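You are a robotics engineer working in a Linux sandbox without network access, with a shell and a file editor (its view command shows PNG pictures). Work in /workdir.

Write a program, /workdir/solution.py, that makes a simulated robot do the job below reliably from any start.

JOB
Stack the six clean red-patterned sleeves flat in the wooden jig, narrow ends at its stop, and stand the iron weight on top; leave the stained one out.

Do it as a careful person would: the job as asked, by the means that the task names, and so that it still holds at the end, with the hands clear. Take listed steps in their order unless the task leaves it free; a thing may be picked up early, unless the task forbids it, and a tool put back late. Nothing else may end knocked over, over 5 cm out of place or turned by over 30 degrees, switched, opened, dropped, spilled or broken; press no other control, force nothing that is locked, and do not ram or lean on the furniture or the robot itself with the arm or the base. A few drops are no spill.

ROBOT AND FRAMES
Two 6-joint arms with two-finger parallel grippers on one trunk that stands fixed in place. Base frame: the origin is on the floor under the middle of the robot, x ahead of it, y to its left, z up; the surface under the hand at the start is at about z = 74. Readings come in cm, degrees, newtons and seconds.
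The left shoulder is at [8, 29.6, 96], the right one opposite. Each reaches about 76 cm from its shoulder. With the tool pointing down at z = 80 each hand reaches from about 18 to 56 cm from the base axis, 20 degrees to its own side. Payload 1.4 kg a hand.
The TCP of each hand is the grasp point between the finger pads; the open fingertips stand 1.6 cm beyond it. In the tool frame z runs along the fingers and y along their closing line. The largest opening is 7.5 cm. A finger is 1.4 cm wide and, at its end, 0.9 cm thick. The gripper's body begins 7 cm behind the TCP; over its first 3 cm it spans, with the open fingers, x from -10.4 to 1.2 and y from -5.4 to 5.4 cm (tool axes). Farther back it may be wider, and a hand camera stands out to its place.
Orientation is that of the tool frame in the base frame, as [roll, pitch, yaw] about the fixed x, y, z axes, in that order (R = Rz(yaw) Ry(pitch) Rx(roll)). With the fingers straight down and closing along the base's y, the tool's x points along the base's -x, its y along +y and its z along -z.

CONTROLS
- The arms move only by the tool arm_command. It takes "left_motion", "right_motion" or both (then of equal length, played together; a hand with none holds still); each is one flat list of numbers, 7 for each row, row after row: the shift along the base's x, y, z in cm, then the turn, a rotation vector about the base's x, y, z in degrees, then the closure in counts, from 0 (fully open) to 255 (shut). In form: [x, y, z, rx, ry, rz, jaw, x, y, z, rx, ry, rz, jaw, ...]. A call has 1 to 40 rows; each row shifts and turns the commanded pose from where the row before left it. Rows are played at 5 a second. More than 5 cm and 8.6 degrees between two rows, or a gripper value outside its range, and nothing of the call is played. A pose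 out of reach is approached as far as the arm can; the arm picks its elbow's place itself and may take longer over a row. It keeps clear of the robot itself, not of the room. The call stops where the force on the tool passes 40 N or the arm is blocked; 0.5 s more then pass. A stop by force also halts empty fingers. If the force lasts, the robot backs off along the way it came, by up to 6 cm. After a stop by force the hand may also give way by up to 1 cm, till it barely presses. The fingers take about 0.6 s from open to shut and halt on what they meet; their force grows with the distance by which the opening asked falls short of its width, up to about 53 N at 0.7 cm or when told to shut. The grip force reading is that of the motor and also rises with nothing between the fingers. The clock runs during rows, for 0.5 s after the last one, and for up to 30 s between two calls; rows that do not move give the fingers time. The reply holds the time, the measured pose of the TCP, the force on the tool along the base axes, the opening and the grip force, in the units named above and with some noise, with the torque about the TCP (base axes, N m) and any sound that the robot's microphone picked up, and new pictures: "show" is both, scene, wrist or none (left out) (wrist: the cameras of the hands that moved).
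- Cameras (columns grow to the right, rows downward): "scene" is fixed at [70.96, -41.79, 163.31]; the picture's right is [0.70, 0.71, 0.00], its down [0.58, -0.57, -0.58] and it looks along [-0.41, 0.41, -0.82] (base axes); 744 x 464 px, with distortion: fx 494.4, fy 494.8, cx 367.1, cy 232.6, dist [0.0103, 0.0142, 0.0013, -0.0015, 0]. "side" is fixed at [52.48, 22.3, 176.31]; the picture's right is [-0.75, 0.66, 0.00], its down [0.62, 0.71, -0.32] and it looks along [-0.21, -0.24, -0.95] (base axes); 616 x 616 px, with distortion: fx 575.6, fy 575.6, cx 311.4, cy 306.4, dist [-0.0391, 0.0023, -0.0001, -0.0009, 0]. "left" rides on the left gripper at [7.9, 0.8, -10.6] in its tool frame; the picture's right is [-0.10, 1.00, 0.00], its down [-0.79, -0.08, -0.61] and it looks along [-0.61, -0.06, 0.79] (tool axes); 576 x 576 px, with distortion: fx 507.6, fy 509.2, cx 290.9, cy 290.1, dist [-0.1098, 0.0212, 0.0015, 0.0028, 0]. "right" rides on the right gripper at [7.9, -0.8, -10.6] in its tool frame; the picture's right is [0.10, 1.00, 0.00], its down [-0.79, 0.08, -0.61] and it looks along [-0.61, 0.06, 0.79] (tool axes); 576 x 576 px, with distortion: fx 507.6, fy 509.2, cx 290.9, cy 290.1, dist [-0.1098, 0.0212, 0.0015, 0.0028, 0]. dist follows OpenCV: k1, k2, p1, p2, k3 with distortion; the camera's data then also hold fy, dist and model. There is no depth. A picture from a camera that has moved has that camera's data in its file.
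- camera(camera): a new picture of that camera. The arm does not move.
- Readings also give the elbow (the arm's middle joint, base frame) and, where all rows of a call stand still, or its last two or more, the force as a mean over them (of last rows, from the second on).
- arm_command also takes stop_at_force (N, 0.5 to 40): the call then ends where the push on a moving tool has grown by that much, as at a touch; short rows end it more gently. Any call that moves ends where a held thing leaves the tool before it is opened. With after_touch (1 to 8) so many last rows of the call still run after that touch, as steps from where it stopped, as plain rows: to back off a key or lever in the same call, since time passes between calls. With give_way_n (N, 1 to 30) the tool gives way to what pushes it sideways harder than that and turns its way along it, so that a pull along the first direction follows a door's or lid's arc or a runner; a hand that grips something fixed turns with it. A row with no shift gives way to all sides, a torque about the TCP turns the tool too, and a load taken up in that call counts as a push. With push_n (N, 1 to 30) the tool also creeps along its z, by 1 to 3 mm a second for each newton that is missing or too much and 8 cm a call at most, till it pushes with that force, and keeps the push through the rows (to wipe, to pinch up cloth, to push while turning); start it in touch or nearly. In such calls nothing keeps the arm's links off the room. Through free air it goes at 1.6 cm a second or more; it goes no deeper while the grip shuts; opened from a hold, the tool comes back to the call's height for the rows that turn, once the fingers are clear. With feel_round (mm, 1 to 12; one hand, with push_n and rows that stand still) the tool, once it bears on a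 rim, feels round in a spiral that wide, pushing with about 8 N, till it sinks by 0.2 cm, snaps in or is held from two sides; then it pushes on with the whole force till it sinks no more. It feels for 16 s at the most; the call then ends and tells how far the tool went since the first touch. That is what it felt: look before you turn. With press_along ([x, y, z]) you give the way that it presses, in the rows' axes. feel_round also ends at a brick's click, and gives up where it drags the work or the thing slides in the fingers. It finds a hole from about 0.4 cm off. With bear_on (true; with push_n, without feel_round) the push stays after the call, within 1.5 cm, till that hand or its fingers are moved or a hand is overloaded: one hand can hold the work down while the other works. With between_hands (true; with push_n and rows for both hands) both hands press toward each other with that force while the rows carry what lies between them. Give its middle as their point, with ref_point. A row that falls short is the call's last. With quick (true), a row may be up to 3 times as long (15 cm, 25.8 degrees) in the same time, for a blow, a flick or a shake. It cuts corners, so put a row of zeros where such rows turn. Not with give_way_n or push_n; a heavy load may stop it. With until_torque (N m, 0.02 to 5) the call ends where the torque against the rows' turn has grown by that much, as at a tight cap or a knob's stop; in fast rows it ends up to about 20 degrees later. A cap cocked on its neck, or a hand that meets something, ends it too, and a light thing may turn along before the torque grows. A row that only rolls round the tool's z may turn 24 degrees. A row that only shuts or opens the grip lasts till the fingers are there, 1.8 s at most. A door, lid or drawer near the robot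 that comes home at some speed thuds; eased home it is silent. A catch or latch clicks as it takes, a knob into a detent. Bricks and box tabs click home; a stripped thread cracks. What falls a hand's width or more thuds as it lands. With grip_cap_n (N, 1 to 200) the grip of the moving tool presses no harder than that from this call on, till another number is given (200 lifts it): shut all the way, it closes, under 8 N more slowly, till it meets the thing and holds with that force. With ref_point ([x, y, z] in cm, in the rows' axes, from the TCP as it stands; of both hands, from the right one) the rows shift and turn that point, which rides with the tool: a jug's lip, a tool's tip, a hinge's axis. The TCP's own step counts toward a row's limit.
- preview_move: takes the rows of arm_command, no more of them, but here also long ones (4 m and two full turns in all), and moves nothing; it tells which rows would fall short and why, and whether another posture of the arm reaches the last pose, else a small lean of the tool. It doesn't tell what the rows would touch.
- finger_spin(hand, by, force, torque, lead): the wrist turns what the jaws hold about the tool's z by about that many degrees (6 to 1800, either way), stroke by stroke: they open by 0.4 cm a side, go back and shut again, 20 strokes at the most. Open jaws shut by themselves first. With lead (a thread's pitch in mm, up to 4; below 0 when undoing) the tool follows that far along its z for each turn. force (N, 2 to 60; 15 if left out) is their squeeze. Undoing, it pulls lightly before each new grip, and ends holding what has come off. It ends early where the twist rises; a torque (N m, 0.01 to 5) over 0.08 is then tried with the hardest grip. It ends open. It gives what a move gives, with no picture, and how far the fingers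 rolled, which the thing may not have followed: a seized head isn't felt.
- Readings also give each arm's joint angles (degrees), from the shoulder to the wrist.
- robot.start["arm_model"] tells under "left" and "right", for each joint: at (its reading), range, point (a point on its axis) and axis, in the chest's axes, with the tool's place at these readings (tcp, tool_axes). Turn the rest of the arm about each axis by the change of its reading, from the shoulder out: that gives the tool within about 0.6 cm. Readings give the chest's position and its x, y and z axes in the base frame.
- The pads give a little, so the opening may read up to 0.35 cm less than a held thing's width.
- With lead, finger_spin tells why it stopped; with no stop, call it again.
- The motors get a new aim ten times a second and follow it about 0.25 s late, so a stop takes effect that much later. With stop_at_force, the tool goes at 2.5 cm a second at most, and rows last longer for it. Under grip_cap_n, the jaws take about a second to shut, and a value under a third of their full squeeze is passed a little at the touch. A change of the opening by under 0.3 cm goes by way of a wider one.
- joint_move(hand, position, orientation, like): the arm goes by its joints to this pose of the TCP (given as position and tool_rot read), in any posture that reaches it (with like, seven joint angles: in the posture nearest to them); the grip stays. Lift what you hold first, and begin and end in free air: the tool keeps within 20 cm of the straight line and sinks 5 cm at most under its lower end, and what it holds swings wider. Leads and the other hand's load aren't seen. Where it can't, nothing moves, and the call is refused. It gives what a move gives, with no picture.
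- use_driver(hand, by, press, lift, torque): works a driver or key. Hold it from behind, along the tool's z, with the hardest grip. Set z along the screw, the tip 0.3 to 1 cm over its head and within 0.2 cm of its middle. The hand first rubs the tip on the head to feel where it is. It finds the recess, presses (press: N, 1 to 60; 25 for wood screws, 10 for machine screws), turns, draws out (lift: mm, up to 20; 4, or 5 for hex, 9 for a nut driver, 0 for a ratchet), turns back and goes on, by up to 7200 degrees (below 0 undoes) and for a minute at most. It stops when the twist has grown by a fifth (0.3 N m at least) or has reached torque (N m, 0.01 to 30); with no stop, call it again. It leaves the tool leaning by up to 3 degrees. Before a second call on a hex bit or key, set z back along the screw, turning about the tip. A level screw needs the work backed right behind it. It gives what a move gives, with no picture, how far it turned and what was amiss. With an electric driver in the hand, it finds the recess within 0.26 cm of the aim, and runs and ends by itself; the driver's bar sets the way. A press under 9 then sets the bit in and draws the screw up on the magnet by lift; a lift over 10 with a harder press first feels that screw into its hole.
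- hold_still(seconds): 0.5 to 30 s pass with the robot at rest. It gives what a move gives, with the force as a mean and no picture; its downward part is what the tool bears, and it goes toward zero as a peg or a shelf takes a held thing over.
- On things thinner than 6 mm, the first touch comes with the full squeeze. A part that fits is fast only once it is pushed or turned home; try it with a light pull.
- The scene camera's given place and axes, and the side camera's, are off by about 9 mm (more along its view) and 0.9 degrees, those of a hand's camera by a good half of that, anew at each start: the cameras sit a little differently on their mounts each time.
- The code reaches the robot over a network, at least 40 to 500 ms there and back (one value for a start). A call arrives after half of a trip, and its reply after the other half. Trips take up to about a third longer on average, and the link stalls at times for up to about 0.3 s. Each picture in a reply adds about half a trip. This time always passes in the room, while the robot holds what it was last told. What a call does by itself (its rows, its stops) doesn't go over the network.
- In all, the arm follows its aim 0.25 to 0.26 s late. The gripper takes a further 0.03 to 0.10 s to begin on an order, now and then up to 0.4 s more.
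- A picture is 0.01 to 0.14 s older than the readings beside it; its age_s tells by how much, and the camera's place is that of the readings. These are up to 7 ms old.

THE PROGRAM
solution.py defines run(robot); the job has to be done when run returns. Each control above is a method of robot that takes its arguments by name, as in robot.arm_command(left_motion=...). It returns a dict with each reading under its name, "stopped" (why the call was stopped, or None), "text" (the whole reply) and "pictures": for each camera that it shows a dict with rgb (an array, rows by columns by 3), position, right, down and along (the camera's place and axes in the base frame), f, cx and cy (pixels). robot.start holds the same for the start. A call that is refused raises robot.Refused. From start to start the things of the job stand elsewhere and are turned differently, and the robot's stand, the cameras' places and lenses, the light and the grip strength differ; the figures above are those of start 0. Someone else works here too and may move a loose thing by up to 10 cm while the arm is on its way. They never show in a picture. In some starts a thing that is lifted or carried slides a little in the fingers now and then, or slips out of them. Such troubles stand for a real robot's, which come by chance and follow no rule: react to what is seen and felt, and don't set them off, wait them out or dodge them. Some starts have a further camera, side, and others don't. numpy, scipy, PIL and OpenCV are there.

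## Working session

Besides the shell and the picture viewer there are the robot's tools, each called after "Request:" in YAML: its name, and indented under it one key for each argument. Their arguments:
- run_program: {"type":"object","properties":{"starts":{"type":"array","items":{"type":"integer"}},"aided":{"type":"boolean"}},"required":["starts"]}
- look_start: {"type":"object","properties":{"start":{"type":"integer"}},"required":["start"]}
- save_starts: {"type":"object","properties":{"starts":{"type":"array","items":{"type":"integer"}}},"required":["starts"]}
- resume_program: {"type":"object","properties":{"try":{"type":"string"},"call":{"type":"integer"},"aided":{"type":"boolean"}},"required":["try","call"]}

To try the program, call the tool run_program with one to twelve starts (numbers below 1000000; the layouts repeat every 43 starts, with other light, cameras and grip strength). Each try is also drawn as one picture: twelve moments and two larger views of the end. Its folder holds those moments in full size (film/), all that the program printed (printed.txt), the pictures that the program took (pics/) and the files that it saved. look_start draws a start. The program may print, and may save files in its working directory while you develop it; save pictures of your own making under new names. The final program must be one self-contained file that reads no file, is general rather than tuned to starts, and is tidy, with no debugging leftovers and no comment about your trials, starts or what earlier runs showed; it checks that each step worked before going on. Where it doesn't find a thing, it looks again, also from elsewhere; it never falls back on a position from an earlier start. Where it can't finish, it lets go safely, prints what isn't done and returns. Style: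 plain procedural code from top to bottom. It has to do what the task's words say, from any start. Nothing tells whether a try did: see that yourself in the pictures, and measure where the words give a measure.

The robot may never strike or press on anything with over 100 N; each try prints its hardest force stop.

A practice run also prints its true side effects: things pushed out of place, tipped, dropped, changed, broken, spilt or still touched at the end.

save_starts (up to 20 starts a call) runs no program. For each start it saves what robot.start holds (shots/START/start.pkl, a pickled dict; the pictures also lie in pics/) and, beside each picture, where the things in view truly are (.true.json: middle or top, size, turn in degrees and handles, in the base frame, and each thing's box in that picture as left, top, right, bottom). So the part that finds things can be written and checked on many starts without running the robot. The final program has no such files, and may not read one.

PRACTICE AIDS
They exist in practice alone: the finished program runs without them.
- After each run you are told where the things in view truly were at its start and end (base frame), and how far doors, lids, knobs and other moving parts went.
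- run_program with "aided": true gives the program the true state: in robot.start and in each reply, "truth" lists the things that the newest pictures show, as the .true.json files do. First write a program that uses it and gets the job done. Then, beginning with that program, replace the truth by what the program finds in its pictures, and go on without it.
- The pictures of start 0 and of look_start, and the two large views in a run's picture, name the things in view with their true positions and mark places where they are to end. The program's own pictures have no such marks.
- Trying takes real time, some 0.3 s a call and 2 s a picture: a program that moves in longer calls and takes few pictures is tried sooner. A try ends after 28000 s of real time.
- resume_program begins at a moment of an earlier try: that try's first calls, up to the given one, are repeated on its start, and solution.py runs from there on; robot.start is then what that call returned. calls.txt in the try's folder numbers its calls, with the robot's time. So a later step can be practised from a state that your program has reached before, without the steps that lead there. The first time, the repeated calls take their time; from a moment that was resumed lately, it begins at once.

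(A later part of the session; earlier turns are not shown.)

```bash
cd /workdir; cat dev/p3.py
```

```text
# ---------------------------------------------------------------- looking

def things(job, without=None, margin=1.0):
    """The fixtures and the paper that may hide them; the sleeves on the rails are drawn larger by the margin."""
    parts = fixtures(job["jig"]) + [sleeve(pose, DECK, margin) for k, pose in job["row"].items() if k != without]
    return parts + [solid(job["jig"], (0, 30), (-4, -8.3), (4, 8.3), DECK, DECK + 0.2, PAPER)] * (job["stacked"] > 0)


def fixed_edges(job):
    return range(len(fixtures(job["jig"])))


def new_job(jig):
    """The jig, and where on the rails beside it to look for the sleeves, the topmost first."""
    return {"jig": jig, "row": {k: absolute(jig, (0.2, y, 0)) for k, y in enumerate(ROW)}, "stacked": 0, "doubt": 8}


def survey(view):
    """Where the scene camera sees the jig with the row of sleeves."""
    jig = np.array([28.0, -17.0, 0.0])
    for grids, gap in (([span(18, 1), span(25, 1), span(12, 4)], 3), ([span(1, 0.25), span(1, 0.25), span(3, 0.5)], 1.5)):
        solids = things(new_job(jig), margin=0)
        jig = search(view, outline(view, solids, range(len(solids)), 1.5), jig, grids, gap)
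    return jig


def find_camera(view, arm, job, share):
    """The change of the hand's believed pose that fits the view to the fixtures; None if they aren't recognised."""
    solids, centre, best = things(job, margin=0), np.r_[arm["place"][:2], 0], (0, None)
    edges = outline(view, solids, range(len(solids)), 0.8)
    tries = [(centre, 0.5), (search(view, edges, centre, [span(1.5, 0.3), span(1.5, 0.3), [0]], 7), 0.7)] * arm["located"]
    for seen, doubt in tries + [(None, 1.5)]:
        if seen is None:
            seen = search(view, edges, centre, [span(5, 0.5), span(5, 0.5), span(4, 4)], 12)
        first = np.r_[(centre - seen)[:2], 0, 0, 0, -seen[2]]
        ranges = [reach for reach in (30, 18, 10, 6, 4) if reach < 40 * doubt]
        change, _, count, shares = fit(shifted(view, arm["place"], first), arm["place"] + first[:3], (doubt, 3 * doubt), ranges, things(job), fixed_edges(job))
        note('   cam', first[[0, 1, 5]], change, count, round(shares[0], 2))  #D
        change = np.r_[first[:3] + change[:3], rotvec(spin(change[3:]) @ spin(first[3:]))]
        likely = np.linalg.norm(arm["place"] + change[:3] - forward(arm, arm["motors"])[0]) < job["doubt"]
        if likely and count > 1.1 * best[0] and count >= 40 and shares[0] > share:
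            best = count, change
            if shares[0] > 0.85:
                break
    return best[1]


def look(arm, job, share=0.65):
    """Correct the arm's bias by its camera's picture. Returns the corrected view, or None."""
    view = hand_view(arm)
    dump(arm, job)  #D
    change = find_camera(view, arm, job, share)
    if change is None:
        snap('nolook')  #D
        return None
    view = shifted(view, arm["place"], change)
    correct(arm, change)
    arm["located"] = True
    return view


def look_at_jig(arm, job, heights=(9, 13, 17)):
    for height in heights:
        move(arm, [tip_at(job["jig"], (7, -3, height), (40, 0, -14))], 7.5, rest=2, show="wrist")
        view = look(arm, job)
        if view is not None:
            return view
    raise Unfinished("the jig is not recognised")


def find_jig(right):
    """Find the jig and the stained sleeve from above, then place the jig where the right arm's readings have it."""
    view = new_view(right["robot"].start["pictures"]["scene"])
    job = seen = new_job(survey(view))
    blots = [blot(view, pose) for pose in seen["row"].values()]
    look_at_jig(right, job, (13, 17, 21))
    shift = np.r_[(forward(right, right["motors"])[0] - right["place"])[:2], 0]
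    correct(right, np.r_[shift, 0, 0, 0])
    job = dict(new_job(seen["jig"] + shift), doubt=3.5, scene_shift=shift, stained=np.argmax(blots) if max(blots) > 3 else None)
    move(right, [tip_at(job["jig"], (15, -7.5, 5), (61, RAKE, EDGE_YAW))], 2, rest=2, show="wrist")
    look(right, job)
    job["bias at jig"] = right["bias"]
    return job


def find_sleeve(arm, job, k):
    """Look for sleeve k where it was last known, then from higher up and farther around. Notes its pose; returns the view."""
    middle = absolute(job["row"][k], (14, 0, 0))
    for height, grids, gap in ((9, (span(2.5, 0.25), span(3, 0.25), span(12, 1)), 6), (14, (span(6, 0.5), span(8, 0.5), span(32, 2)), 9),
                               (19, (span(10, 0.5), span(14, 0.5), span(45, 3)), 9)):
        if arm["name"] == "right":
            spot = tip_at(middle * [1, 1, 0], (-5, -8 - (height - 9) / 2, height), (44, 0, -14))
        else:
            spot = tip_at(np.r_[middle[0], middle[1] - 1, min(bearing(arm, middle), -15)], (-9, 0, height + 1), (0, 0, 0))
        move(arm, [spot], 7.5, rest=2, show="wrist")
        view = look(arm, job) or hand_view(arm)
        solids = things(job, without=k)
        edges = outline(view, solids + [sleeve(job["row"][k], DECK + 0.03)], [len(solids)], 0.7)
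        pose = absolute(search(view, edges, middle, grids, gap), (-14, 0, 0))
        change, pose, count, shares = fit(view, arm["place"], (0.3, 0.9), (10, 6, 4, 4), solids, fixed_edges(job), pose)
        note('   sleeve', k, relative(job["jig"], pose), change, count, np.round(shares, 2), 'blot', blot(view, pose)); snap('sleeve%d' % k)  #D
        if min(shares) > 0.65:
            view = shifted(view, arm["place"], change)
            correct(arm, change)
            job["row"][k] = pose
            return view
    raise Unfinished("sleeve %d of the row is not found" % (k + 1))


# ---------------------------------------------------------------- sleeves

def drag(arm, start, goal, point, level, press):
    """Put the shut fingertips on a point of a sleeve at about this level, press, and slide it from one flat pose to another.

    The hand is turned to keep its camera off the robot's body, and presses less deep near the shoulder, where the arm is stiffer."""
    midway = (outof(start, point) + outof(goal, point)) / 2
    heading = min(bearing(arm, midway), -30 * ramp(midway[0], 36, 32)) - start[2]
    press *= min(1, np.linalg.norm(from_shoulder(arm, midway)) / 33)
    for lean in range(8, 48, 8):
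        tilt = (0, -lean, heading)
        x, y, z = np.add(point, [0, 0, level]) + turn(z=heading) @ turn(y=-lean) @ [0.2, 0, 0]
        if all(reaches(arm, tip_at(pose, (x, y, z + 4), tilt)) for pose in (start, goal)):
            break
    note('   drag', relative(start, goal), point, tilt)  #D
    move(arm, [tip_at(start, (x, y, z + 5), tilt)], 0, rest=0)
    arrive(arm, tip_at(start, (x, y, z + 1.5), tilt), 0.5)
    z = touch(arm, start, (x, y, z - 1.1), tilt)
    ahead, length = np.zeros(3), np.linalg.norm(outof(goal, point) - outof(start, point))
    x, y = tip_of(arm, start)[:2]
    for share in (1, 1, 1, 1) if length < 4 else (0.2, 0.6, 1, 1):
        place, axes = tip_at(start + share * (goal - start), (x, y, z - press), tilt)
        sliding = move(arm, [(place + ahead, axes)], step=1.2, free=False) and tip_of(arm, start)[2] > z - 0.6
        short = (place - arm["place"]) * [1, 1, 0]
        note('     short', short, arm['force'])  #D
        if not sliding or share == 1 and np.linalg.norm(short) < 0.25 + 0.07 * length:
            break
        ahead += 0.7 * short
    move(arm, [(arm["place"] + [0, 0, 4], axes)], step=2, rest=0)


def slide(left, job, k, y):
    """Slide sleeve k along the rails in short legs, until it lies square and this far from the jig.

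    It may swivel under the fingertips, so they press on the rail from which that would straighten it.
    They also work it a little toward the robot, away from what stands beyond its wide end."""
    jig, slack = job["jig"], 1
    for _ in range(10):
        find_sleeve(left, job, k)
        start = relative(jig, job["row"][k])
        middle, yaw = outof(start, (14, 0, 0))[1], start[2]
        rest = abs(y - middle)
        if rest < 1.3 * slack and abs(yaw) < 6 * slack:
            withdraw(left)
            return
        slack += 0.3 * (rest < 4)
        way = np.copysign(max(rest / (rest // 10 + 1), abs(yaw) / 4 - 2.5), y - middle)
        inward = np.clip(start[0] + 0.8, -0.5, 0.7)
        rail = (RAILS[2] if -30 < np.sign(way) * yaw < -8 else RAILS[1]) + inward / 2
        crossing = start[1] + (rail - start[0]) * np.tan(np.radians(yaw))
        point = into(start, (rail, crossing + np.copysign(1.5, way), 0))
        goal = absolute(jig, (rail - inward - point[0], middle + way, 0))
        drag(left, job["row"][k], goal, point, 0, 1.2)
        job["row"][k] = goal
        truth(left["robot"], 'dragged', 8, 70)  #D
    raise Unfinished("sleeve %d of the row does not slide" % (k + 1))


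def scoop_site(job, k):
    """Where the near edge of sleeve k crosses between the middle rails, and the yaw of a finger pad along that edge."""
    x, y, yaw = relative(job["jig"], absolute(job["row"][k], (15.5, -5.3, 0)))
    return absolute(job["jig"], (np.clip(x, 14.0, 15.4), y, 0)), EDGE_YAW + yaw


def scoop(arm, job, k, clearance):
    """Skim the lower finger over the table and under the edge of sleeve k, turn it flatter, shut and lift.

    Returns how far from its narrow end the sleeve is held, or None."""
    site, yaw = scoop_site(job, k)
    upright, flat = (30, RAKE, yaw), (52, RAKE, yaw)
    held(arm, job, 'before')  #D
    move(arm, [tip_at(site, p, upright, SCOOP_GAP) for p in ((-0.5, -1.2, 4.5), (0, -0.7, 1.6))], SCOOP_GAP, step=2)
    table = touch(arm, site, (0, -0.7, -1.4), upright, SCOOP_GAP)
    for y, z in ((-1.2, 0.28), (-0.4, 0.13), (0.4, 0.03), (1.5, 0)):
        move(arm, [tip_at(site, (0, y, table + clearance + z), upright, SCOOP_GAP)], step=0.5, free=y < 1)
        note('   slid', tip_of(arm, site, SCOOP_GAP) - [0, 0, table])  #D
    grip = tip_of(arm, job["row"][k], SCOOP_GAP)[0]
    move(arm, [tip_at(site, (0, 2.1, table + 1.0), flat, SCOOP_GAP)], step=1.2, rest=0)
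    move(arm, [], 0, rest=4)
    note('   shut', round(grip, 2), tip_of(arm, job["row"][k]), arm["gap"])  #D
    job["row"][k] = job["row"][k] + [0, 1, 0]
    move(arm, [tip_at(site, p, flat) for p in ((0, 2.5, 4), (0, 0, 10))], step=2, rest=0)
    return grip if arm["gap"] > HELD else None


def bring(arm, job, k, grip):
    """Carry sleeve k to above the jig. If it slips out before that, note where it must have fallen and return False."""
    believe(arm, job["bias at jig"])
    here, above = tip_of(arm, job["jig"]), np.array([grip + 4, 0.5, 13])
    count = int(here[1] / 10) + 1
    for share in np.arange(1, count + 1) / count:
        move(arm, [tip_at(job["jig"], here + share * (above - here), (52 + 20 * share, RAKE, EDGE_YAW + 1.7))], step=2.5, rest=0)
        x, y, _ = tip_of(arm, job["jig"])
        if arm["gap"] <= HELD and y > 4:
            job["row"][k] = absolute(job["jig"], (x - grip, y + 6, 0))
            return False
    del job["row"][k]
    return True


def lay(arm, job, grip):
    """Bring the held sleeve down between the fences, a little back where they are wider apart, and slide it up to the stop."""
    way = [(4, -3, 8.5, 72), (2.5, -5, 5.5, 67), (1.0, -4.0, 3.4, 63), (-0.45, -3.4, 2.5, 61), (-0.45, -6.8, 2.5, 61), (-0.45, -7.5, 5, 61)]
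    way = [tip_at(job["jig"], (grip + x, y, z), (tilt, RAKE, EDGE_YAW + 1.7)) for x, y, z, tilt in way]
    move(arm, way[:3], step=1.5)
    move(arm, way[3:4], step=0.8)
    held(arm, job, 'low %.2f' % arm['gap'])  #D
    move(arm, [], 2, rest=3)
    move(arm, way[4:], step=1.2, rest=2, show="wrist")
    job["stacked"] += 1
    if look(arm, job, 0.9) is not None:
        job["bias at jig"] = arm["bias"]
    truth(arm["robot"], 'laid', -99, 9)  #D


def stack_faults(view, job):
    """How much of each fence's top is under paper, by side and end, and how far the paper stands out at the wide end."""
    def paper(x, y, z):
        points = outof(job["jig"], np.stack(np.broadcast_arrays(x, y, z), -1))
        return sample(view["maps"][PAPER], project(view, points)), shows(view, points)

    x = np.linspace(*FENCES.T, 16, axis=1)
    tops, seen = paper(x, np.reshape([-1, 1], (2, 1, 1)) * (3.85 + 0.12 * x), FENCE_TOP)
    ends = paper(np.arange(24, 34, 0.1), span(4, 1)[:, None], DECK + 0.04 * job["stacked"] + 0.15)[0]
    note('   faults', (tops * seen).sum(2).ravel(), seen.sum(2).ravel(), 24 + 0.1 * (ends > 0.5).sum(1) - 27)  #D
    return (tops * seen).sum(2) / np.maximum(seen.sum(2), 6), np.median(24 + 0.1 * (ends > 0.5).sum(1)) - 26.75


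def tuck(arm, job, side, x, beyond):
    """Through the gap between the fences, push a sleeve's edge inward until it is this far beyond its place."""
    jig, tilt, edge = job["jig"], (0, -8, 0), 2.8 + 0.12 * x + 1.0 - beyond
    move(arm, [tip_at(jig, (15, side * 9, z), tilt) for z in (6, 1)], 0)
    deck = touch(arm, jig, (15, side * 9, -1.8), tilt) + DECK - TOP
    move(arm, [tip_at(jig, p, tilt) for p in ((15, side * 9, deck + 1), (x, side * 8.5, deck + 0.6))], step=1)
    for y in (edge + 1.2, edge):
        move(arm, [tip_at(jig, (x, side * y, deck + 0.5), tilt)], step=0.6)
    held(arm, job, 'tucked')  #D
    move(arm, [tip_at(jig, (x, side * (edge + 1.5), deck + z), tilt) for z in (1, 6)], step=2, rest=0)


def settle(right, job):
    """Check that the top sleeve lies flat between the fences and at the stop, and nudge it until it does."""
    jig, tucks, drags = job["jig"], 0, 0
    for _ in range(7):
        covered, gap = stack_faults(look_at_jig(right, job), job)
        snap('check')  #D
        if covered.max() > 0.3 + 0.05 * tucks:
            side, end = np.unravel_index(covered.argmax(), covered.shape)
            tuck(right, job, (-1, 1)[side], (12.3, 15.3)[end], 0.3 + 0.3 * tucks)
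            tucks += 1
        elif gap > 0.45 + 0.15 * drags:
            drag(right, absolute(jig, (gap, 0, 0)), absolute(jig, (-0.3 - 0.2 * drags, 0, 0)), (14, 0, 0), 0.12 * job["stacked"], 0.5)
            drags += 1
        else:
            return
        truth(right["robot"], 'nudged', -99, 9)  #D
    raise Unfinished("a sleeve does not lie flat at the stop")


def make_room(right, job):
    move(right, [tip_at(job["jig"], (8, -14, 14), (40, 0, -14))], 7.5, rest=0)


def awkward(right, job, k):
    """Whether sleeve k lies too far off, too much askew, or too near the jig or the stained sleeve to be scooped."""
    _, y, yaw = relative(job["jig"], absolute(job["row"][k], (14, 0, 0)))
    site, edge_yaw = scoop_site(job, k)
    far = y > 47 or y > STATION + 2.5 and not reaches(right, tip_at(site, (0, 2, -0.5), (30, RAKE, edge_yaw), SCOOP_GAP), 3.5)
    return far or abs(yaw) > 15 or y < (PARKING + 11.5 if min(job["row"]) < k else PARKING - 1.5)


def stack_sleeve(right, left, job, k):
    """Take sleeve k to the jig, unless it turns out to be stained."""
    for attempt, clearance in enumerate((0.17, 0.1, 0.2, 0.05, 0.25, 0.12, 0.17, 0.1)):
        if attempt == 3 or awkward(right, job, k):
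            make_room(right, job)
            slide(left, job, k, min(STATION, ROW[k]))
        if blot(find_sleeve(right, job, k), job["row"][k]) > 4.5:
            job["stained"] = k
            return
        grip = None if awkward(right, job, k) else scoop(right, job, k, clearance)
        if grip is not None and bring(right, job, k, grip):
            lay(right, job, grip)
            settle(right, job)
            return
    raise Unfinished("sleeve %d of the row could not be picked up" % (k + 1))


def stack_sleeves(right, left, job):
    """Stack the clean sleeves from the top of the row down. The stained one is slid off those under it, and back afterward."""
    left["home"] = np.array([30, job["jig"][1] + 54, 101]), DOWN
    withdraw(left)
    for k in range(len(ROW)):
        note('SLEEVE', k)  #D
        if k != job["stained"]:
            stack_sleeve(right, left, job, k)
        if k == job["stained"] and k < len(ROW) - 1:
            make_room(right, job)
            slide(left, job, k, PARKING)
    make_room(right, job)
    for k in job["row"]:
        slide(left, job, k, ROW[k])
```

```bash
cd /workdir; cat dev/p4.py; cat dev/dbg.py
```

```text
# ---------------------------------------------------------------- weight

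def camera_clear(job, place, axes):
    camera = place + axes @ [7.9, 0, -10.6]
    gaps = [np.hypot(max(0, -cv2.pointPolygonTest(part["corners"][:, :2].astype(np.float32), tuple(camera[:2]), True)), max(0, camera[2] - part["high"]))
            for part in things(job, margin=0)]
    return min(gaps + [camera[2] - TOP]) > 2.8 and (camera[0] > 22 or camera[2] > 90)


def stance(arm, job, foot, lean, spare):
    """Tool axes with this lean in which the arm can hold the standing weight with its camera clear of everything, or None."""
    knob = foot + KNOB
    for swing in (0, 12, -12, 24, -24, 36, -36, 50, -50):
        axes = turn(z=bearing(arm, knob) + swing) @ turn(y=-lean) @ DOWN
        if all(camera_clear(job, knob - back * axes[:, 2], axes) for back in (0, 2, 4)) and reaches(arm, (knob + [0, 0, 2], axes), spare):
            return axes
    return None


def plan_weight(arms, job, foot, goal):
    """The arm that can carry the weight most upright, and its tool axes for taking it and for setting it down."""
    for spare, lean, arm in itertools.product((3, 2, 1, 0), (15, 25, 33, 40, 45, 50, 54, 57), arms):
        taking, setting = stance(arm, job, foot, lean, spare), stance(arm, job, goal, lean, spare)
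        if taking is not None and setting is not None:
            note('   plan', arm['name'], lean, spare, foot, np.degrees(np.arctan2([taking[1, 2], setting[1, 2]], [taking[0, 2], setting[0, 2]])))  #D
            return arm, taking, setting
    raise Unfinished("the weight is out of reach")


def find_weight(arms, job, goal):
    """Where the scene camera shows the weight's foot, and whether that is in the jig."""
    for arm in arms:
        withdraw(arm)
    view = new_view(arms[0]["robot"].camera(camera="scene")["pictures"]["scene"])
    foot, match = spot_weight(view, (58, -5, TOP), (28, 45))
    x, y, _ = into(job["jig"], foot + job["scene_shift"])
    in_jig = 0 < x < 27 and abs(y) < 8
    if in_jig:
        foot, match = spot_weight(view, (foot[0], foot[1], goal[2]), (3, 3), 0.3)
    note('   scene weight', foot + job["scene_shift"], match, in_jig, into(job['jig'], foot + job["scene_shift"])); wsnap(view, foot); wtruth(arms[0]['robot'], job)  #D
    return foot + job["scene_shift"], in_jig and match > 0.6


def see_weight(arm, foot, axes, back, room):
    """Look from this far back at the weight. Returns its foot, if it shows within this room of where it is expected."""
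    move(arm, [(foot + KNOB - back * axes[:, 2], axes)], step=2, rest=2, show="wrist")
    view = hand_view(arm)
    dump(arm, {'knob': foot + KNOB})  #D
    rough, match = spot_weight(view, foot, (room, room))
    knob, share = fit_weight(view, rough)
    note('   knob', rough - foot, round(match, 2), knob - KNOB - foot, round(share, 2)); wsnap(view, knob - KNOB)  #D
    near = (np.abs(knob - KNOB - foot) < (room + 1, room + 1, 4)).all()
    return knob - KNOB if near and match > 0.25 and share > 0.7 else None


def grip_knob(arm, knob, axes):
    """Shut the fingers on the knob. Tells whether they hold it."""
    move(arm, [(knob - 1.5 * axes[:, 2], axes)], step=1.2)
    arrive(arm, (knob, axes), 0.35, step=0.8)
    move(arm, [], 0, rest=5)
    wtruth(arm['robot'], None, arm)  #D
    return 2 < arm["gap"] < 3.3


def carry(arm, job, knob, axes):
    """Bring the held knob just above this place, low and if possible through the jig's open end. Tells whether it is still held.

    The first lift only takes up the load, and shows by how much the arm sags under it."""
    place, taking = arm["place"], arm["axes"]
    gate = outof(job["jig"], (32, 0, knob[2] + 3.5)), taking
    by_gate = into(job["jig"], place)[0] > 28 and reaches(arm, gate)
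    legs = [([(place + [0, 0, 7], taking)], 1.2), ([(place + [0, 0, 5.5], taking)] + [gate] * int(by_gate) + [(knob + [0, 0, 4], axes)], 1.6)]
    for poses, step in legs + [([(knob + [0, 0, height], axes)], 0.8) for height in (2.5, 1.2)]:
        if arm["gap"] > 1:
            move(arm, poses, step=step)
            wtruth(arm['robot'], None, arm)  #D
    return arm["gap"] > 1


def set_down(arm):
    """Sink by the shoulder alone until the load stands, so that no other joint shoves it sideways."""
    q = arm["motors"] + arm["bias"]
    sink = np.array([0, 0.3 / -forward(arm, q)[2][2, 1], 0, 0, 0, 0])
    for k in range(2, 50):
        pose = forward(arm, q + k * sink)[:2]
        move(arm, [pose], free=False)
        if arm["place"][2] > pose[0][2] + 0.5:
            break
    wtruth(arm['robot'], None, arm)  #D


def let_go(arm):
    """Stop aiming above the load, open and back off."""
    arm["lead"] = np.array([-PLAY, PLAY])
    move(arm, [(arm["place"], arm["axes"])], free=False)
    move(arm, [], 6, rest=4)
    place, axes = arm["place"], arm["axes"]
    move(arm, [(place - 1.5 * axes[:, 2] + [0, 0, 1.5], axes), (place - 4 * axes[:, 2] + [0, 0, 5], axes)], step=1.2)


def place_weight(arms, job):
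    """Move the weight until the scene camera shows it standing on the middle of the stack."""
    goal = outof(job["jig"], (13.8, 0, DECK + 0.1 * job["stacked"] + 0.2))
    for attempt in range(10):
        rough, in_jig = find_weight(arms, job, goal)
        if in_jig and np.linalg.norm(rough - goal) < 1.7 + 0.2 * attempt:
            return
        arm, taking, setting = plan_weight(arms, job, rough, goal)
        move(arm, [(rough + KNOB - 10 * taking[:, 2] + [0, 0, 4], taking)], 7.5, rest=0)
        foot = see_weight(arm, rough, taking, 10, 9)
        if foot is not None:
            arm, taking, setting = plan_weight([arm], job, np.r_[foot[:2], rough[2]], goal)
            foot = see_weight(arm, foot, taking, 5, 2)
        if foot is None:
            continue
        hold = KNOB + [0, 0, 0.7 * taking[2, 2] ** 2]
        if grip_knob(arm, foot + hold, taking) and carry(arm, job, goal + hold + in_jig * (foot - rough) + 0.8 * outward(arm, goal), setting):
            set_down(arm)
        let_go(arm)
    raise Unfinished("the weight does not stand on the middle of the stack")


# ---------------------------------------------------------------- the job

def clear_away(arm):
    if arm["opening"] == 0 and arm["gap"] > HELD:
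        set_down(arm)
        let_go(arm)
    withdraw(arm)


def run(robot):
    right, left = new_arm(robot, "right"), new_arm(robot, "left")
    undone = "stacking the clean sleeves and standing the weight on them"
    try:
        job = find_jig(right)
        stack_sleeves(right, left, job)
        undone = "standing the weight on the stack"
        place_weight((right, left), job)
    except (Unfinished, robot.Refused) as reason:
        print("Not done: %s, because %s." % (undone, reason))
    for arm in (right, left):
        try:
            clear_away(arm)
        except (Unfinished, robot.Refused) as reason:
            print("Not done: taking the %s hand clear, because %s." % (arm["name"], reason))
    truth(robot, 'end')  #D
np.set_printoptions(precision=2, suppress=True, linewidth=190)  #D
LAST, COUNT = [None], [0]  #D
def note(*a): print(*a, file=open('log.txt', 'a'), flush=True)  #D
def keep(view, edges, found): LAST[0] = view, edges, found  #D
DEBUG.append(keep)  #D
def snap(tag, marks=()):  #D
    view, edges, found = LAST[0]; im = view['lens']['rgb'][..., ::-1].copy(); vis = shows(view, edges['points'])  #D
    for k, (u, v) in enumerate(project(view, edges['points'])):  #D
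        if vis[k]: cv2.circle(im, (int(u * 8), int(v * 8)), 12, (255, 0, 0) if found[k] else (0, 0, 255), -1, cv2.LINE_AA, 3)  #D
    for u, v in project(view, np.reshape(marks, (-1, 3))): cv2.circle(im, (int(u), int(v)), 2, (255, 0, 255), -1)  #D
    COUNT[0] += 1; cv2.imwrite('v%02d_%s.jpg' % (COUNT[0], tag), im)  #D
TRUE = {}  #D
def truth(robot, tag='', lo=-99, hi=99):  #D
    if 'truth' not in robot.start: return  #D
    def poses(rep):  #D
        out = []  #D
        for t in {tuple(t['centre']): t for t in rep['truth'] if 'sleeve' in t['name']}.values():  #D
            c = np.array(t['corners']); k = int(np.argmin([np.linalg.norm(c[i] - c[(i + 1) % 4]) for i in range(4)]))  #D
            a, b = (c[k] + c[(k + 1) % 4]) / 2, (c[(k + 2) % 4] + c[(k + 3) % 4]) / 2  #D
            out.append((np.r_[a[:2], np.degrees(np.arctan2(*(b - a)[1::-1]))], t['top_z'], t['name'][0]))  #D
        return sorted(out, key=lambda o: o[0][1])  #D
    if 'J' not in TRUE: TRUE['J'] = poses(robot.start)[0][0] * [1, 1, 0] + [0.15, -16.5, 0]  #D
    rep = robot.camera(camera='side' if 'side' in robot.start['pictures'] else 'scene')  #D
    note('     TRUE', tag, *['%s%s z%.1f' % (n if n == 's' else '', relative(TRUE['J'], p).round(1), z - 75) for p, z, n in poses(rep) if lo < p[1] - TRUE['J'][1] < hi])  #D
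DUMPS = [0]  #D
def dump(arm, job):  #D
    import pickle; DUMPS[0] += 1  #D
    a = {k: v for k, v in arm.items() if k != 'robot'}; a['reply'] = {'pictures': {k: dict(v) for k, v in a['reply'].get('pictures', {}).items()}}  #D
    pickle.dump((a, job), open('d%02d.pkl' % DUMPS[0], 'wb')); note('   dump', DUMPS[0])  #D
def held(arm, job, tag, near=None):  #D
    robot = arm['robot']  #D
    if 'truth' not in robot.start: return  #D
    if 'J' not in TRUE: truth(robot)  #D
    rep = robot.camera(camera='side' if 'side' in robot.start['pictures'] else 'scene')  #D
    tip = tip_of(arm, job['jig']); ts = [t for t in rep['truth'] if 'sleeve' in t['name']]  #D
    t = min(ts, key=lambda t: np.linalg.norm((into(TRUE['J'], t['centre']) - [0, 0, 75] - tip - [-1, 4, 0]) * [1, 1, 3]))  #D
    c = into(TRUE['J'], t['corners']) - [0, 0, 75]  #D
    note('     HELD', tag, 'tip', tip.round(1), 'NF', c[0].round(1), 'NN', c[1].round(1), 'WN', c[2].round(1), 'WF', c[3].round(1), 'C', (into(TRUE['J'], t['centre']) - [0, 0, 75]).round(1))  #D
def wtruth(robot, job, arm=None):  #D
    if 'truth' not in robot.start: return  #D
    if 'J' not in TRUE: truth(robot)  #D
    rep = robot.camera(camera='scene')  #D
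    for t in rep['truth']:  #D
        if 'weight' in t['name']: note('     WEIGHT', np.array(t['centre']), 'jig', into(TRUE['J'], t['centre']), {k: v for k, v in t.items() if 'tilt' in k or 'top' in k}, '' if arm is None else ('tcp-knob', arm['place'] - t['centre'] - [0, 0, 1.4])); break  #D
def wsnap(view, foot):  #D
    im = view['lens']['rgb'][..., ::-1].copy()  #D
    for r, lo, hi in WEIGHT:  #D
        for z in (lo, hi):  #D
            for u, v in project(view, foot + ring(r, z)): cv2.circle(im, (int(u), int(v)), 1, (255, 0, 255), -1)  #D
    COUNT[0] += 1; cv2.imwrite('v%02d_weight.jpg' % COUNT[0], np.hstack([im, cv2.cvtColor((255 * view['maps'][DARK] * view['free']).astype(np.uint8), cv2.COLOR_GRAY2BGR)]))  #D
```

```bash
cd /workdir; cat dev/p1.py
```

```text
import itertools

import cv2
import numpy as np
from scipy.ndimage import gaussian_filter1d, map_coordinates
from scipy.optimize import least_squares
from scipy.spatial.transform import Rotation

# Lengths are in cm and angles in degrees. A flat pose is (x, y, yaw).
DEBUG, TILT = [], []  #D
TABLE, WOOD, PAPER, DARK = range(4)
TOP = 74.0
DECK = TOP + 1.0
FENCE_TOP = DECK + 2.1
FENCES = np.array([(2.2, 9.8), (18.6, 26.2)])
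RAILS = (4.0, 11.0, 18.0, 24.4)
WEIGHT = [(3.1, 0, 1.6), (0.7, 1.6, 3.0), (1.3, 3.0, 4.6)]  # radius, bottom and top of its disc, neck and knob
KNOB = np.array([0, 0, 3.7])
ROW = 16.5 + 7 * np.arange(7)  # from the jig along the rails: the overlapping sleeves, the topmost first
PARKING, STATION = 16.0, 30.5  # likewise: places for the stained sleeve, and for those beyond the right arm's reach
DOWN = np.diag([-1.0, 1.0, -1.0])
RAKE, EDGE_YAW = -15, -7  # the fingers' slant in the plane of their pads, and the direction of a sleeve's near edge
SCOOP_GAP, HELD = 3.4, 0.06


# ---------------------------------------------------------------- geometry

def turn(x=0.0, y=0.0, z=0.0):
    return Rotation.from_euler("xyz", [x, y, z], degrees=True).as_matrix()


def spin(vector):
    return Rotation.from_rotvec(vector, degrees=True).as_matrix()


def rotvec(axes):
    return Rotation.from_matrix(axes).as_rotvec(degrees=True)


def unit(v):
    return v / np.maximum(np.linalg.norm(v, axis=-1, keepdims=True), 1e-9)


def ramp(value, low, high):
    return np.clip((value - low) / (high - low), 0, 1)


def span(half, step):
    return np.arange(-round(half / step), round(half / step) + 1) * step


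def outof(pose, points):
    """Points given in a flat pose's frame, in the frame around it."""
    return np.asarray(points, float) @ turn(z=pose[2]).T + [pose[0], pose[1], 0]


def into(pose, points):
    return (np.asarray(points, float) - [pose[0], pose[1], 0]) @ turn(z=pose[2])


def relative(frame, pose):
    """A flat pose as seen from another."""
    return np.r_[into(frame, [pose[0], pose[1], 0])[:2], pose[2] - frame[2]]


def absolute(frame, pose):
    return np.r_[outof(frame, [pose[0], pose[1], 0])[:2], pose[2] + frame[2]]


def solid(pose, x, right, left, low, high, kind):
    """A prism between two x, with the y of its right and left sides at each of them."""
    corners = [(x[0], right[0], 0), (x[1], right[1], 0), (x[1], left[1], 0), (x[0], left[0], 0)]
    return {"corners": outof(pose, corners), "low": low, "high": high, "kind": kind}


def fixtures(jig):
    """The jig's board, stop and four fences, then the rails; the origin is the middle of the stop's inner face."""
    parts = [solid(jig, (-1.1, 28.2), (-5.25, -8.0), (5.25, 8.0), TOP, DECK, WOOD),
             solid(jig, (-0.9, 0), (-3, -3), (3, 3), DECK, FENCE_TOP, WOOD)]
    for x in FENCES:
        inner = 3.45 + 0.12 * x
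        parts += [solid(jig, x, inner, inner + 0.9, DECK, FENCE_TOP, WOOD), solid(jig, x, -inner - 0.9, -inner, DECK, FENCE_TOP, WOOD)]
    return parts + [solid(jig, (x - 0.72, x + 0.72), (9.55, 9.55), (65.6, 65.6), TOP, DECK - 0.1, WOOD) for x in RAILS]


def sleeve(pose, height=DECK, margin=0.0):
    """A sleeve; its origin is the middle of its narrow end."""
    half = np.array([3.15, 6.95]) + margin
    return solid(pose, (-0.25 - margin, 27.0 + margin), -half, half, height - 0.02, height, PAPER)


def first_hit(origin, rays, solids):
    """For each ray the index of the solid that it meets first, or -1."""
    nearest, index = np.full(len(rays), np.inf), np.full(len(rays), -1)
    for k, part in enumerate(solids):
        corners = part["corners"]
        normals = np.vstack([np.cross(np.roll(corners, -1, 0) - corners, [0, 0, 1]), [0, 0, 1], [0, 0, -1]])
        room = np.r_[(normals[:4] * corners).sum(1), part["high"], -part["low"]] - normals @ origin
        rate = rays @ normals.T + 1e-12
        enter = np.where(rate < 0, room / rate, 0).max(1)
        hit = (enter < np.where(rate > 0, room / rate, np.inf).min(1)) & (enter < nearest)
        nearest[hit], index[hit] = enter[hit], k
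    return index


# ---------------------------------------------------------------- pictures

def materials(rgb):
    """How much each pixel looks like table, wood, paper or dark metal, with the table as the reference colour."""
    smooth = cv2.GaussianBlur(rgb.astype(np.float32), (0, 0), 0.8)
    level = np.log(smooth + 4)
    spots = cv2.blur(level, (9, 9))[::4, ::4].reshape(-1, 3)
    greenness = spots @ [-0.7, 1, -0.3]
    r, g, b = np.moveaxis(level - np.median(spots[greenness > np.percentile(greenness, 92)], 0), 2, 0)
    table = ramp(r - g, 0.26, 0.1) * ramp(b - g, 0.25, 0.15) * ramp(smooth[..., 0], 235, 205)
    wood = np.maximum(ramp(r - g, 0.15, 0.4), ramp(smooth[..., 0], 240, 250)) * ramp(b - g, 0.02, -0.1)
    rest = (1 - table) * (1 - wood)
    paper = rest * ramp(r, 0.2, 0.7)
    return np.array([table, wood, paper, np.maximum(rest - paper, ramp(g, -0.65, -1.0))], np.float32)


def project(view, points):
    lens = view["lens"]
    c = (points - view["place"]) @ view["axes"]
    x, y = (np.clip(c[..., k] / np.maximum(c[..., 2], 0.5), -1.5, 1.5) for k in (0, 1))
    k1, k2, p1, p2, k3 = lens.get("dist", np.zeros(5))
    r = x * x + y * y
    gain = 1 + r * (k1 + r * (k2 + r * k3))
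    u = x * gain + 2 * p1 * x * y + p2 * (r + 2 * x * x)
    v = y * gain + 2 * p2 * x * y + p1 * (r + 2 * y * y)
    return np.stack([lens["cx"] + lens["f"] * u, lens["cy"] + lens.get("fy", lens["f"]) * v], -1)


def new_view(picture):
    """A picture with its camera's pose, its materials, and the two maps that step up at wood and at paper."""
    maps = materials(picture["rgb"])
    return {"lens": picture, "maps": maps, "steps": {WOOD: (1 + maps[WOOD] - maps[TABLE]) / 2, PAPER: maps[PAPER]},
            "free": np.pad(np.ones(np.array(maps[0].shape) - 8, np.uint8), 4), "place": np.array(picture["position"], float),
            "axes": np.array([picture["right"], picture["down"], picture["along"]], float).T}


def mask_fingers(view, tcp, axes, gap):
    sections = [(0.8, -0.8, 1.8, 0.5), (1.0, -2.8, -1.0, 1.0), (1.3, -5, -3.4, 1.7), (1.3, -9, -7.0, 3.4)]
    for side, k in itertools.product((-1, 1), range(3)):
        corners = [(x, side * (gap / 2 + y), z) for front, back, z, thick in sections[k:k + 2] for x, y in ((front, -0.12), (front, thick), (back, -0.12))]
        cv2.fillConvexPoly(view["free"], cv2.convexHull(project(view, np.array(corners) @ axes.T + tcp).astype(np.int32)), 0)
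    view["free"][int(project(view, axes @ [1.3, 0, -6.4] + tcp)[1]):] = 0


def sample(image, uv):
    return map_coordinates(image, [uv[..., 1], uv[..., 0]], order=1, mode="nearest", output=float)


def shows(view, points):
    return sample(view["free"], project(view, points)) > 0.9


def sample_steps(steps, kinds, uv):
    values = np.zeros(uv.shape[:-1])
    for kind, image in steps.items():
        values[kinds == kind] = sample(image, uv[kinds == kind])
    return values


def outline(view, solids, wanted, spacing=0.33):
    """Points on the wanted solids' edges where two materials should meet, with normals toward the paper or the wood."""
    points, tangents, owners = [], [], []
    for k in wanted:
        part = solids[k]
        for a, b in zip(part["corners"], np.roll(part["corners"], -1, 0)):
            count = int(np.linalg.norm(b - a) / spacing) + 1
            for z in [part["high"]] + [part["low"]] * (part["kind"] == WOOD):
                points += list(a + np.outer((np.arange(count) + 0.5) / count, b - a) + [0, 0, z])
                tangents += [b - a] * count
                owners += [k] * count
    points, owners = np.array(points), np.array(owners)
    rays = unit(points - view["place"])
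    across = unit(np.cross(rays, tangents))
    hits = np.array([first_hit(view["place"], rays + side * 0.002 * across, solids) for side in (-1, 1)])
    before, after = np.array([part["kind"] for part in solids] + [TABLE])[hits]
    keep = (before != after) & (hits == owners).any(0) & (rays @ view["axes"][:, 2] > 0.55)
    normals = unit(project(view, points + 0.02 * across) - project(view, points)) * np.sign(after - before)[:, None]
    return {"points": points[keep], "normals": normals[keep], "kinds": np.maximum(before, after)[keep], "owners": owners[keep]}


def search(view, edges, pose, grids, gap):
    """The flat pose on a grid around this one at which the edges agree best with the view."""
    steps = {kind: cv2.GaussianBlur(image, (0, 0), gap / 2) for kind, image in view["steps"].items()}
    local, offset, best = into(pose, edges["points"]), gap * edges["normals"][:, None], (-np.inf, pose)
    for dy, dyaw in itertools.product(*grids[1:]):
        tries = pose + np.array([(dx, dy, dyaw) for dx in grids[0]])
        uv = project(view, outof((0, tries[0, 1], tries[0, 2]), local)[:, None] + tries * [1, 0, 0])
        rise = sample_steps(steps, edges["kinds"], uv + offset) - sample_steps(steps, edges["kinds"], uv - offset)
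        score = (rise * np.abs(rise) * sample(view["free"], uv)).sum(0)
        if score.max() > best[0]:
            best = score.max(), tries[score.argmax()]
    return best[1]


def nearest_edges(view, edges, uv, reach):
    """How far along its normal each edge shows in the view, and how clearly."""
    blur = 1.5 + reach / 10
    margin = int(3 * blur)
    offsets = np.arange(-reach - margin, reach + margin + 1)
    line = uv[:, None] + offsets[:, None] * edges["normals"][:, None]
    rise = 2.5 * blur * gaussian_filter1d(sample_steps(view["steps"], edges["kinds"], line), blur, order=1) * sample(view["free"], line)
    offsets, rise = offsets[margin:-margin], rise[:, margin:-margin]
    k = np.clip((rise * (1 - 0.3 * (offsets / reach) ** 2)).argmax(1), 1, len(offsets) - 2)
    a, b, c = (rise[np.arange(len(k)), k + j] for j in (-1, 0, 1))
    return offsets[k] + 0.5 * np.clip((a - c) / np.minimum(a - 2 * b + c, -1e-6), -1, 1), b


def shifted(view, pivot, change):
    rotation = spin(change[3:6])
    return dict(view, place=rotation @ (view["place"] - pivot) + pivot + change[:3], axes=rotation @ view["axes"])


def fit(view, pivot, doubt, reaches, solids, wanted, pose=None):
    """Fit the view's camera, and with a pose also the sleeve that lies there, to the edges in the picture.

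    The camera shifts and turns about the pivot within about doubt (cm, degrees). Returns that change, the sleeve's pose,
    the number of edge points found on the solids, and the share found of those on the solids and of those on the sleeve."""
    x, sigma = np.zeros(9), np.r_[np.repeat(doubt, 3), 1.0, 1.0, 3.0]
    start = np.zeros(3) if pose is None else pose
    extra = [] if pose is None else [len(solids)]
    for reach in reaches:
        now = shifted(view, pivot, x)
        edges = outline(now, solids + [sleeve(start + x[6:], DECK + 0.03)][:len(extra)], list(wanted) + extra)
        uv = project(now, edges["points"])
        offset, clear = nearest_edges(now, edges, uv, reach)
        own, local, weight = edges["owners"] == len(solids), into(start + x[6:], edges["points"]), 1.0 * (clear > 0.4)

        def misses(x):
            points = np.where(own[:, None], outof(start + x[6:], local), edges["points"])
            return weight * (((project(shifted(view, pivot, x), points) - uv) * edges["normals"]).sum(1) - offset)

        def costs(x, scale=0.25 * reach + 0.5):
            miss = misses(x) / scale
            return np.r_[scale * np.sign(miss) * np.sqrt(np.log1p(miss ** 2)), 1.5 * x / sigma]

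        x = least_squares(costs, x, max_nfev=10).x
    found, expected = (weight > 0) & (np.abs(misses(x)) < 2.5), shows(now, edges["points"])
    shares = [(found & part).sum() / max((expected & part).sum(), 12) for part in (~own, own)]
    if DEBUG: DEBUG[0](shifted(view, pivot, x), edges, found)  #D
    return x[:6], start + x[6:], (found & ~own).sum(), shares


def find_mount(picture, tcp, axes, gap):
    """Place and axes of a hand's camera in the tool frame, corrected by where the fingertips show."""
    view = new_view(picture)
    dark = -np.log(cv2.GaussianBlur(picture["rgb"].astype(np.float32), (0, 0), 0.8).max(2) + 10)
    view["steps"] = {DARK: -np.exp(-dark)}
    chain = np.array([(-0.55, 0.06, 1.36), (0.6, 0.06, 1.5), (0.6, 0.37, 1.5), (0.6, 0.68, -0.35)]) + [0, gap / 2, 0]
    along = np.concatenate([k + (np.arange(n) + 0.5) / n for k, n in enumerate((8, 5, 8))])
    side = np.repeat([-1, 1], len(along))[:, None]

    def pixels(shift, ahead=0.0):
        points = np.tile(np.transpose([np.interp(along + ahead, range(4), c) for c in chain.T]), (2, 1))
        return project(view, (points * np.where([0, 1, 0], side, 1) - shift) @ axes.T + tcp)

    uv = pixels(np.zeros(3))
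    edges = {"normals": unit(pixels(np.zeros(3), 0.02) - uv)[:, ::-1] * [-1, 1] * side, "kinds": np.full(len(uv), DARK)}
    tries = np.array(list(itertools.product(span(56, 2), repeat=2)))
    for finger in np.split(np.arange(len(uv)), 2):
        inner, outer = (sample(dark, uv[finger] + tries[:, None] + s * edges["normals"][finger]) for s in (2.5, -2.5))
        uv[finger] += tries[(np.clip(inner - outer, -0.5, 0.5).mean(1) - 0.5 * inner.std(1)).argmax()]
    shift = least_squares(lambda s: (pixels(s) - uv).ravel(), np.zeros(3)).x
    for reach in (5, 3):
        uv = pixels(shift)
        offset, _ = nearest_edges(view, edges, uv, reach)
        shift = least_squares(lambda s: ((pixels(s) - uv) * edges["normals"]).sum(1) - offset, shift, loss="soft_l1", f_scale=0.5).x
    return axes.T @ (view["place"] - tcp) + shift, axes.T @ view["axes"]


def blot(view, pose):
    """The area of solid brown that the view shows on a sleeve."""
    x, y = np.meshgrid(np.arange(1, 26, 0.25), span(6, 0.25))
    points = outof(pose, np.dstack([x, y, np.full_like(x, DECK)]))
    brown = (sample(view["maps"][WOOD], project(view, points)) > 0.5) & shows(view, points) & (np.abs(y) < 2 + 0.12 * x)
    return cv2.erode(brown.astype(np.uint8), np.ones((5, 5))).sum() / 16


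def ring(radius, height, count=24):
    angles = np.arange(count) * 2 * np.pi / count
    return np.stack([radius * np.cos(angles), radius * np.sin(angles), np.full(count, height)], 1)


def spot_weight(view, around, room, step=0.7):
    """The foot of the weight, searched within this room of a point at the same height, and how well it matches (0 to 1)."""
    feet = np.add(around, [(x, y, 0) for x in span(room[0], step) for y in span(room[1], step)])
    inside, outside = np.vstack([ring(2.5, 1.6, 12), ring(1.3, 1.6, 6), ring(0.6, 4.6, 3)]), ring(4.3, 0.8, 16)
    score = np.zeros(len(feet))
    for points, wanted in ((inside, view["maps"][DARK]), (outside, 1 - view["maps"][DARK])):
        uv = project(view, feet[:, None] + points)
        seen = sample(view["free"], uv)
        score += (sample(wanted, uv) * seen).sum(1) / np.maximum(seen.sum(1), 0.7 * len(points))
    return feet[score.argmax()], score.max() - 1


def fit_weight(view, foot):
    """Shift the weight, upright or leaning on something, until its silhouette covers the iron in the view.

    Returns its knob, and the share of the silhouette that is iron."""
    gain = (2 * view["maps"][DARK] - 1) * view["free"]

    def covered(middle, axes):
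        mask = np.zeros(gain.shape, np.uint8)
        for radius, low, high in WEIGHT:
            uv = project(view, middle + (np.vstack([ring(radius, low), ring(radius, high)]) - KNOB / 3) @ axes.T)
            cv2.fillConvexPoly(mask, cv2.convexHull(np.round(16 * uv).astype(np.int32)), 1, shift=4)
        return gain[mask > 0]

    sight, best = unit(foot - view["place"]), (-np.inf, None, 0)
    steps = np.array([view["axes"][:, 0], np.cross(sight, view["axes"][:, 0]), 2 * sight])
    for tilt in [np.zeros(3), *ring(28, 0, 12)]:
        middle, axes = foot + KNOB / 3, spin(tilt)
        for size, step in itertools.product((0.4, 0.4, 0.4, 0.4, 0.2, 0.2, 0.2, 0.1, 0.1, 0.05), steps):
            middle = max((middle + s * size * step for s in (0, -1, 1)), key=lambda middle: covered(middle, axes).sum())
        pixels = covered(middle, axes)
        if DEBUG: TILT.append((pixels.sum(), tilt, middle))  #D
        score = pixels.sum() * (0.975 if tilt.any() else 1)
        if score > best[0]:
            best = score, middle + axes @ KNOB * 2 / 3, (pixels > 0).sum() / (len(pixels) + 1)
    return best[1:]
```

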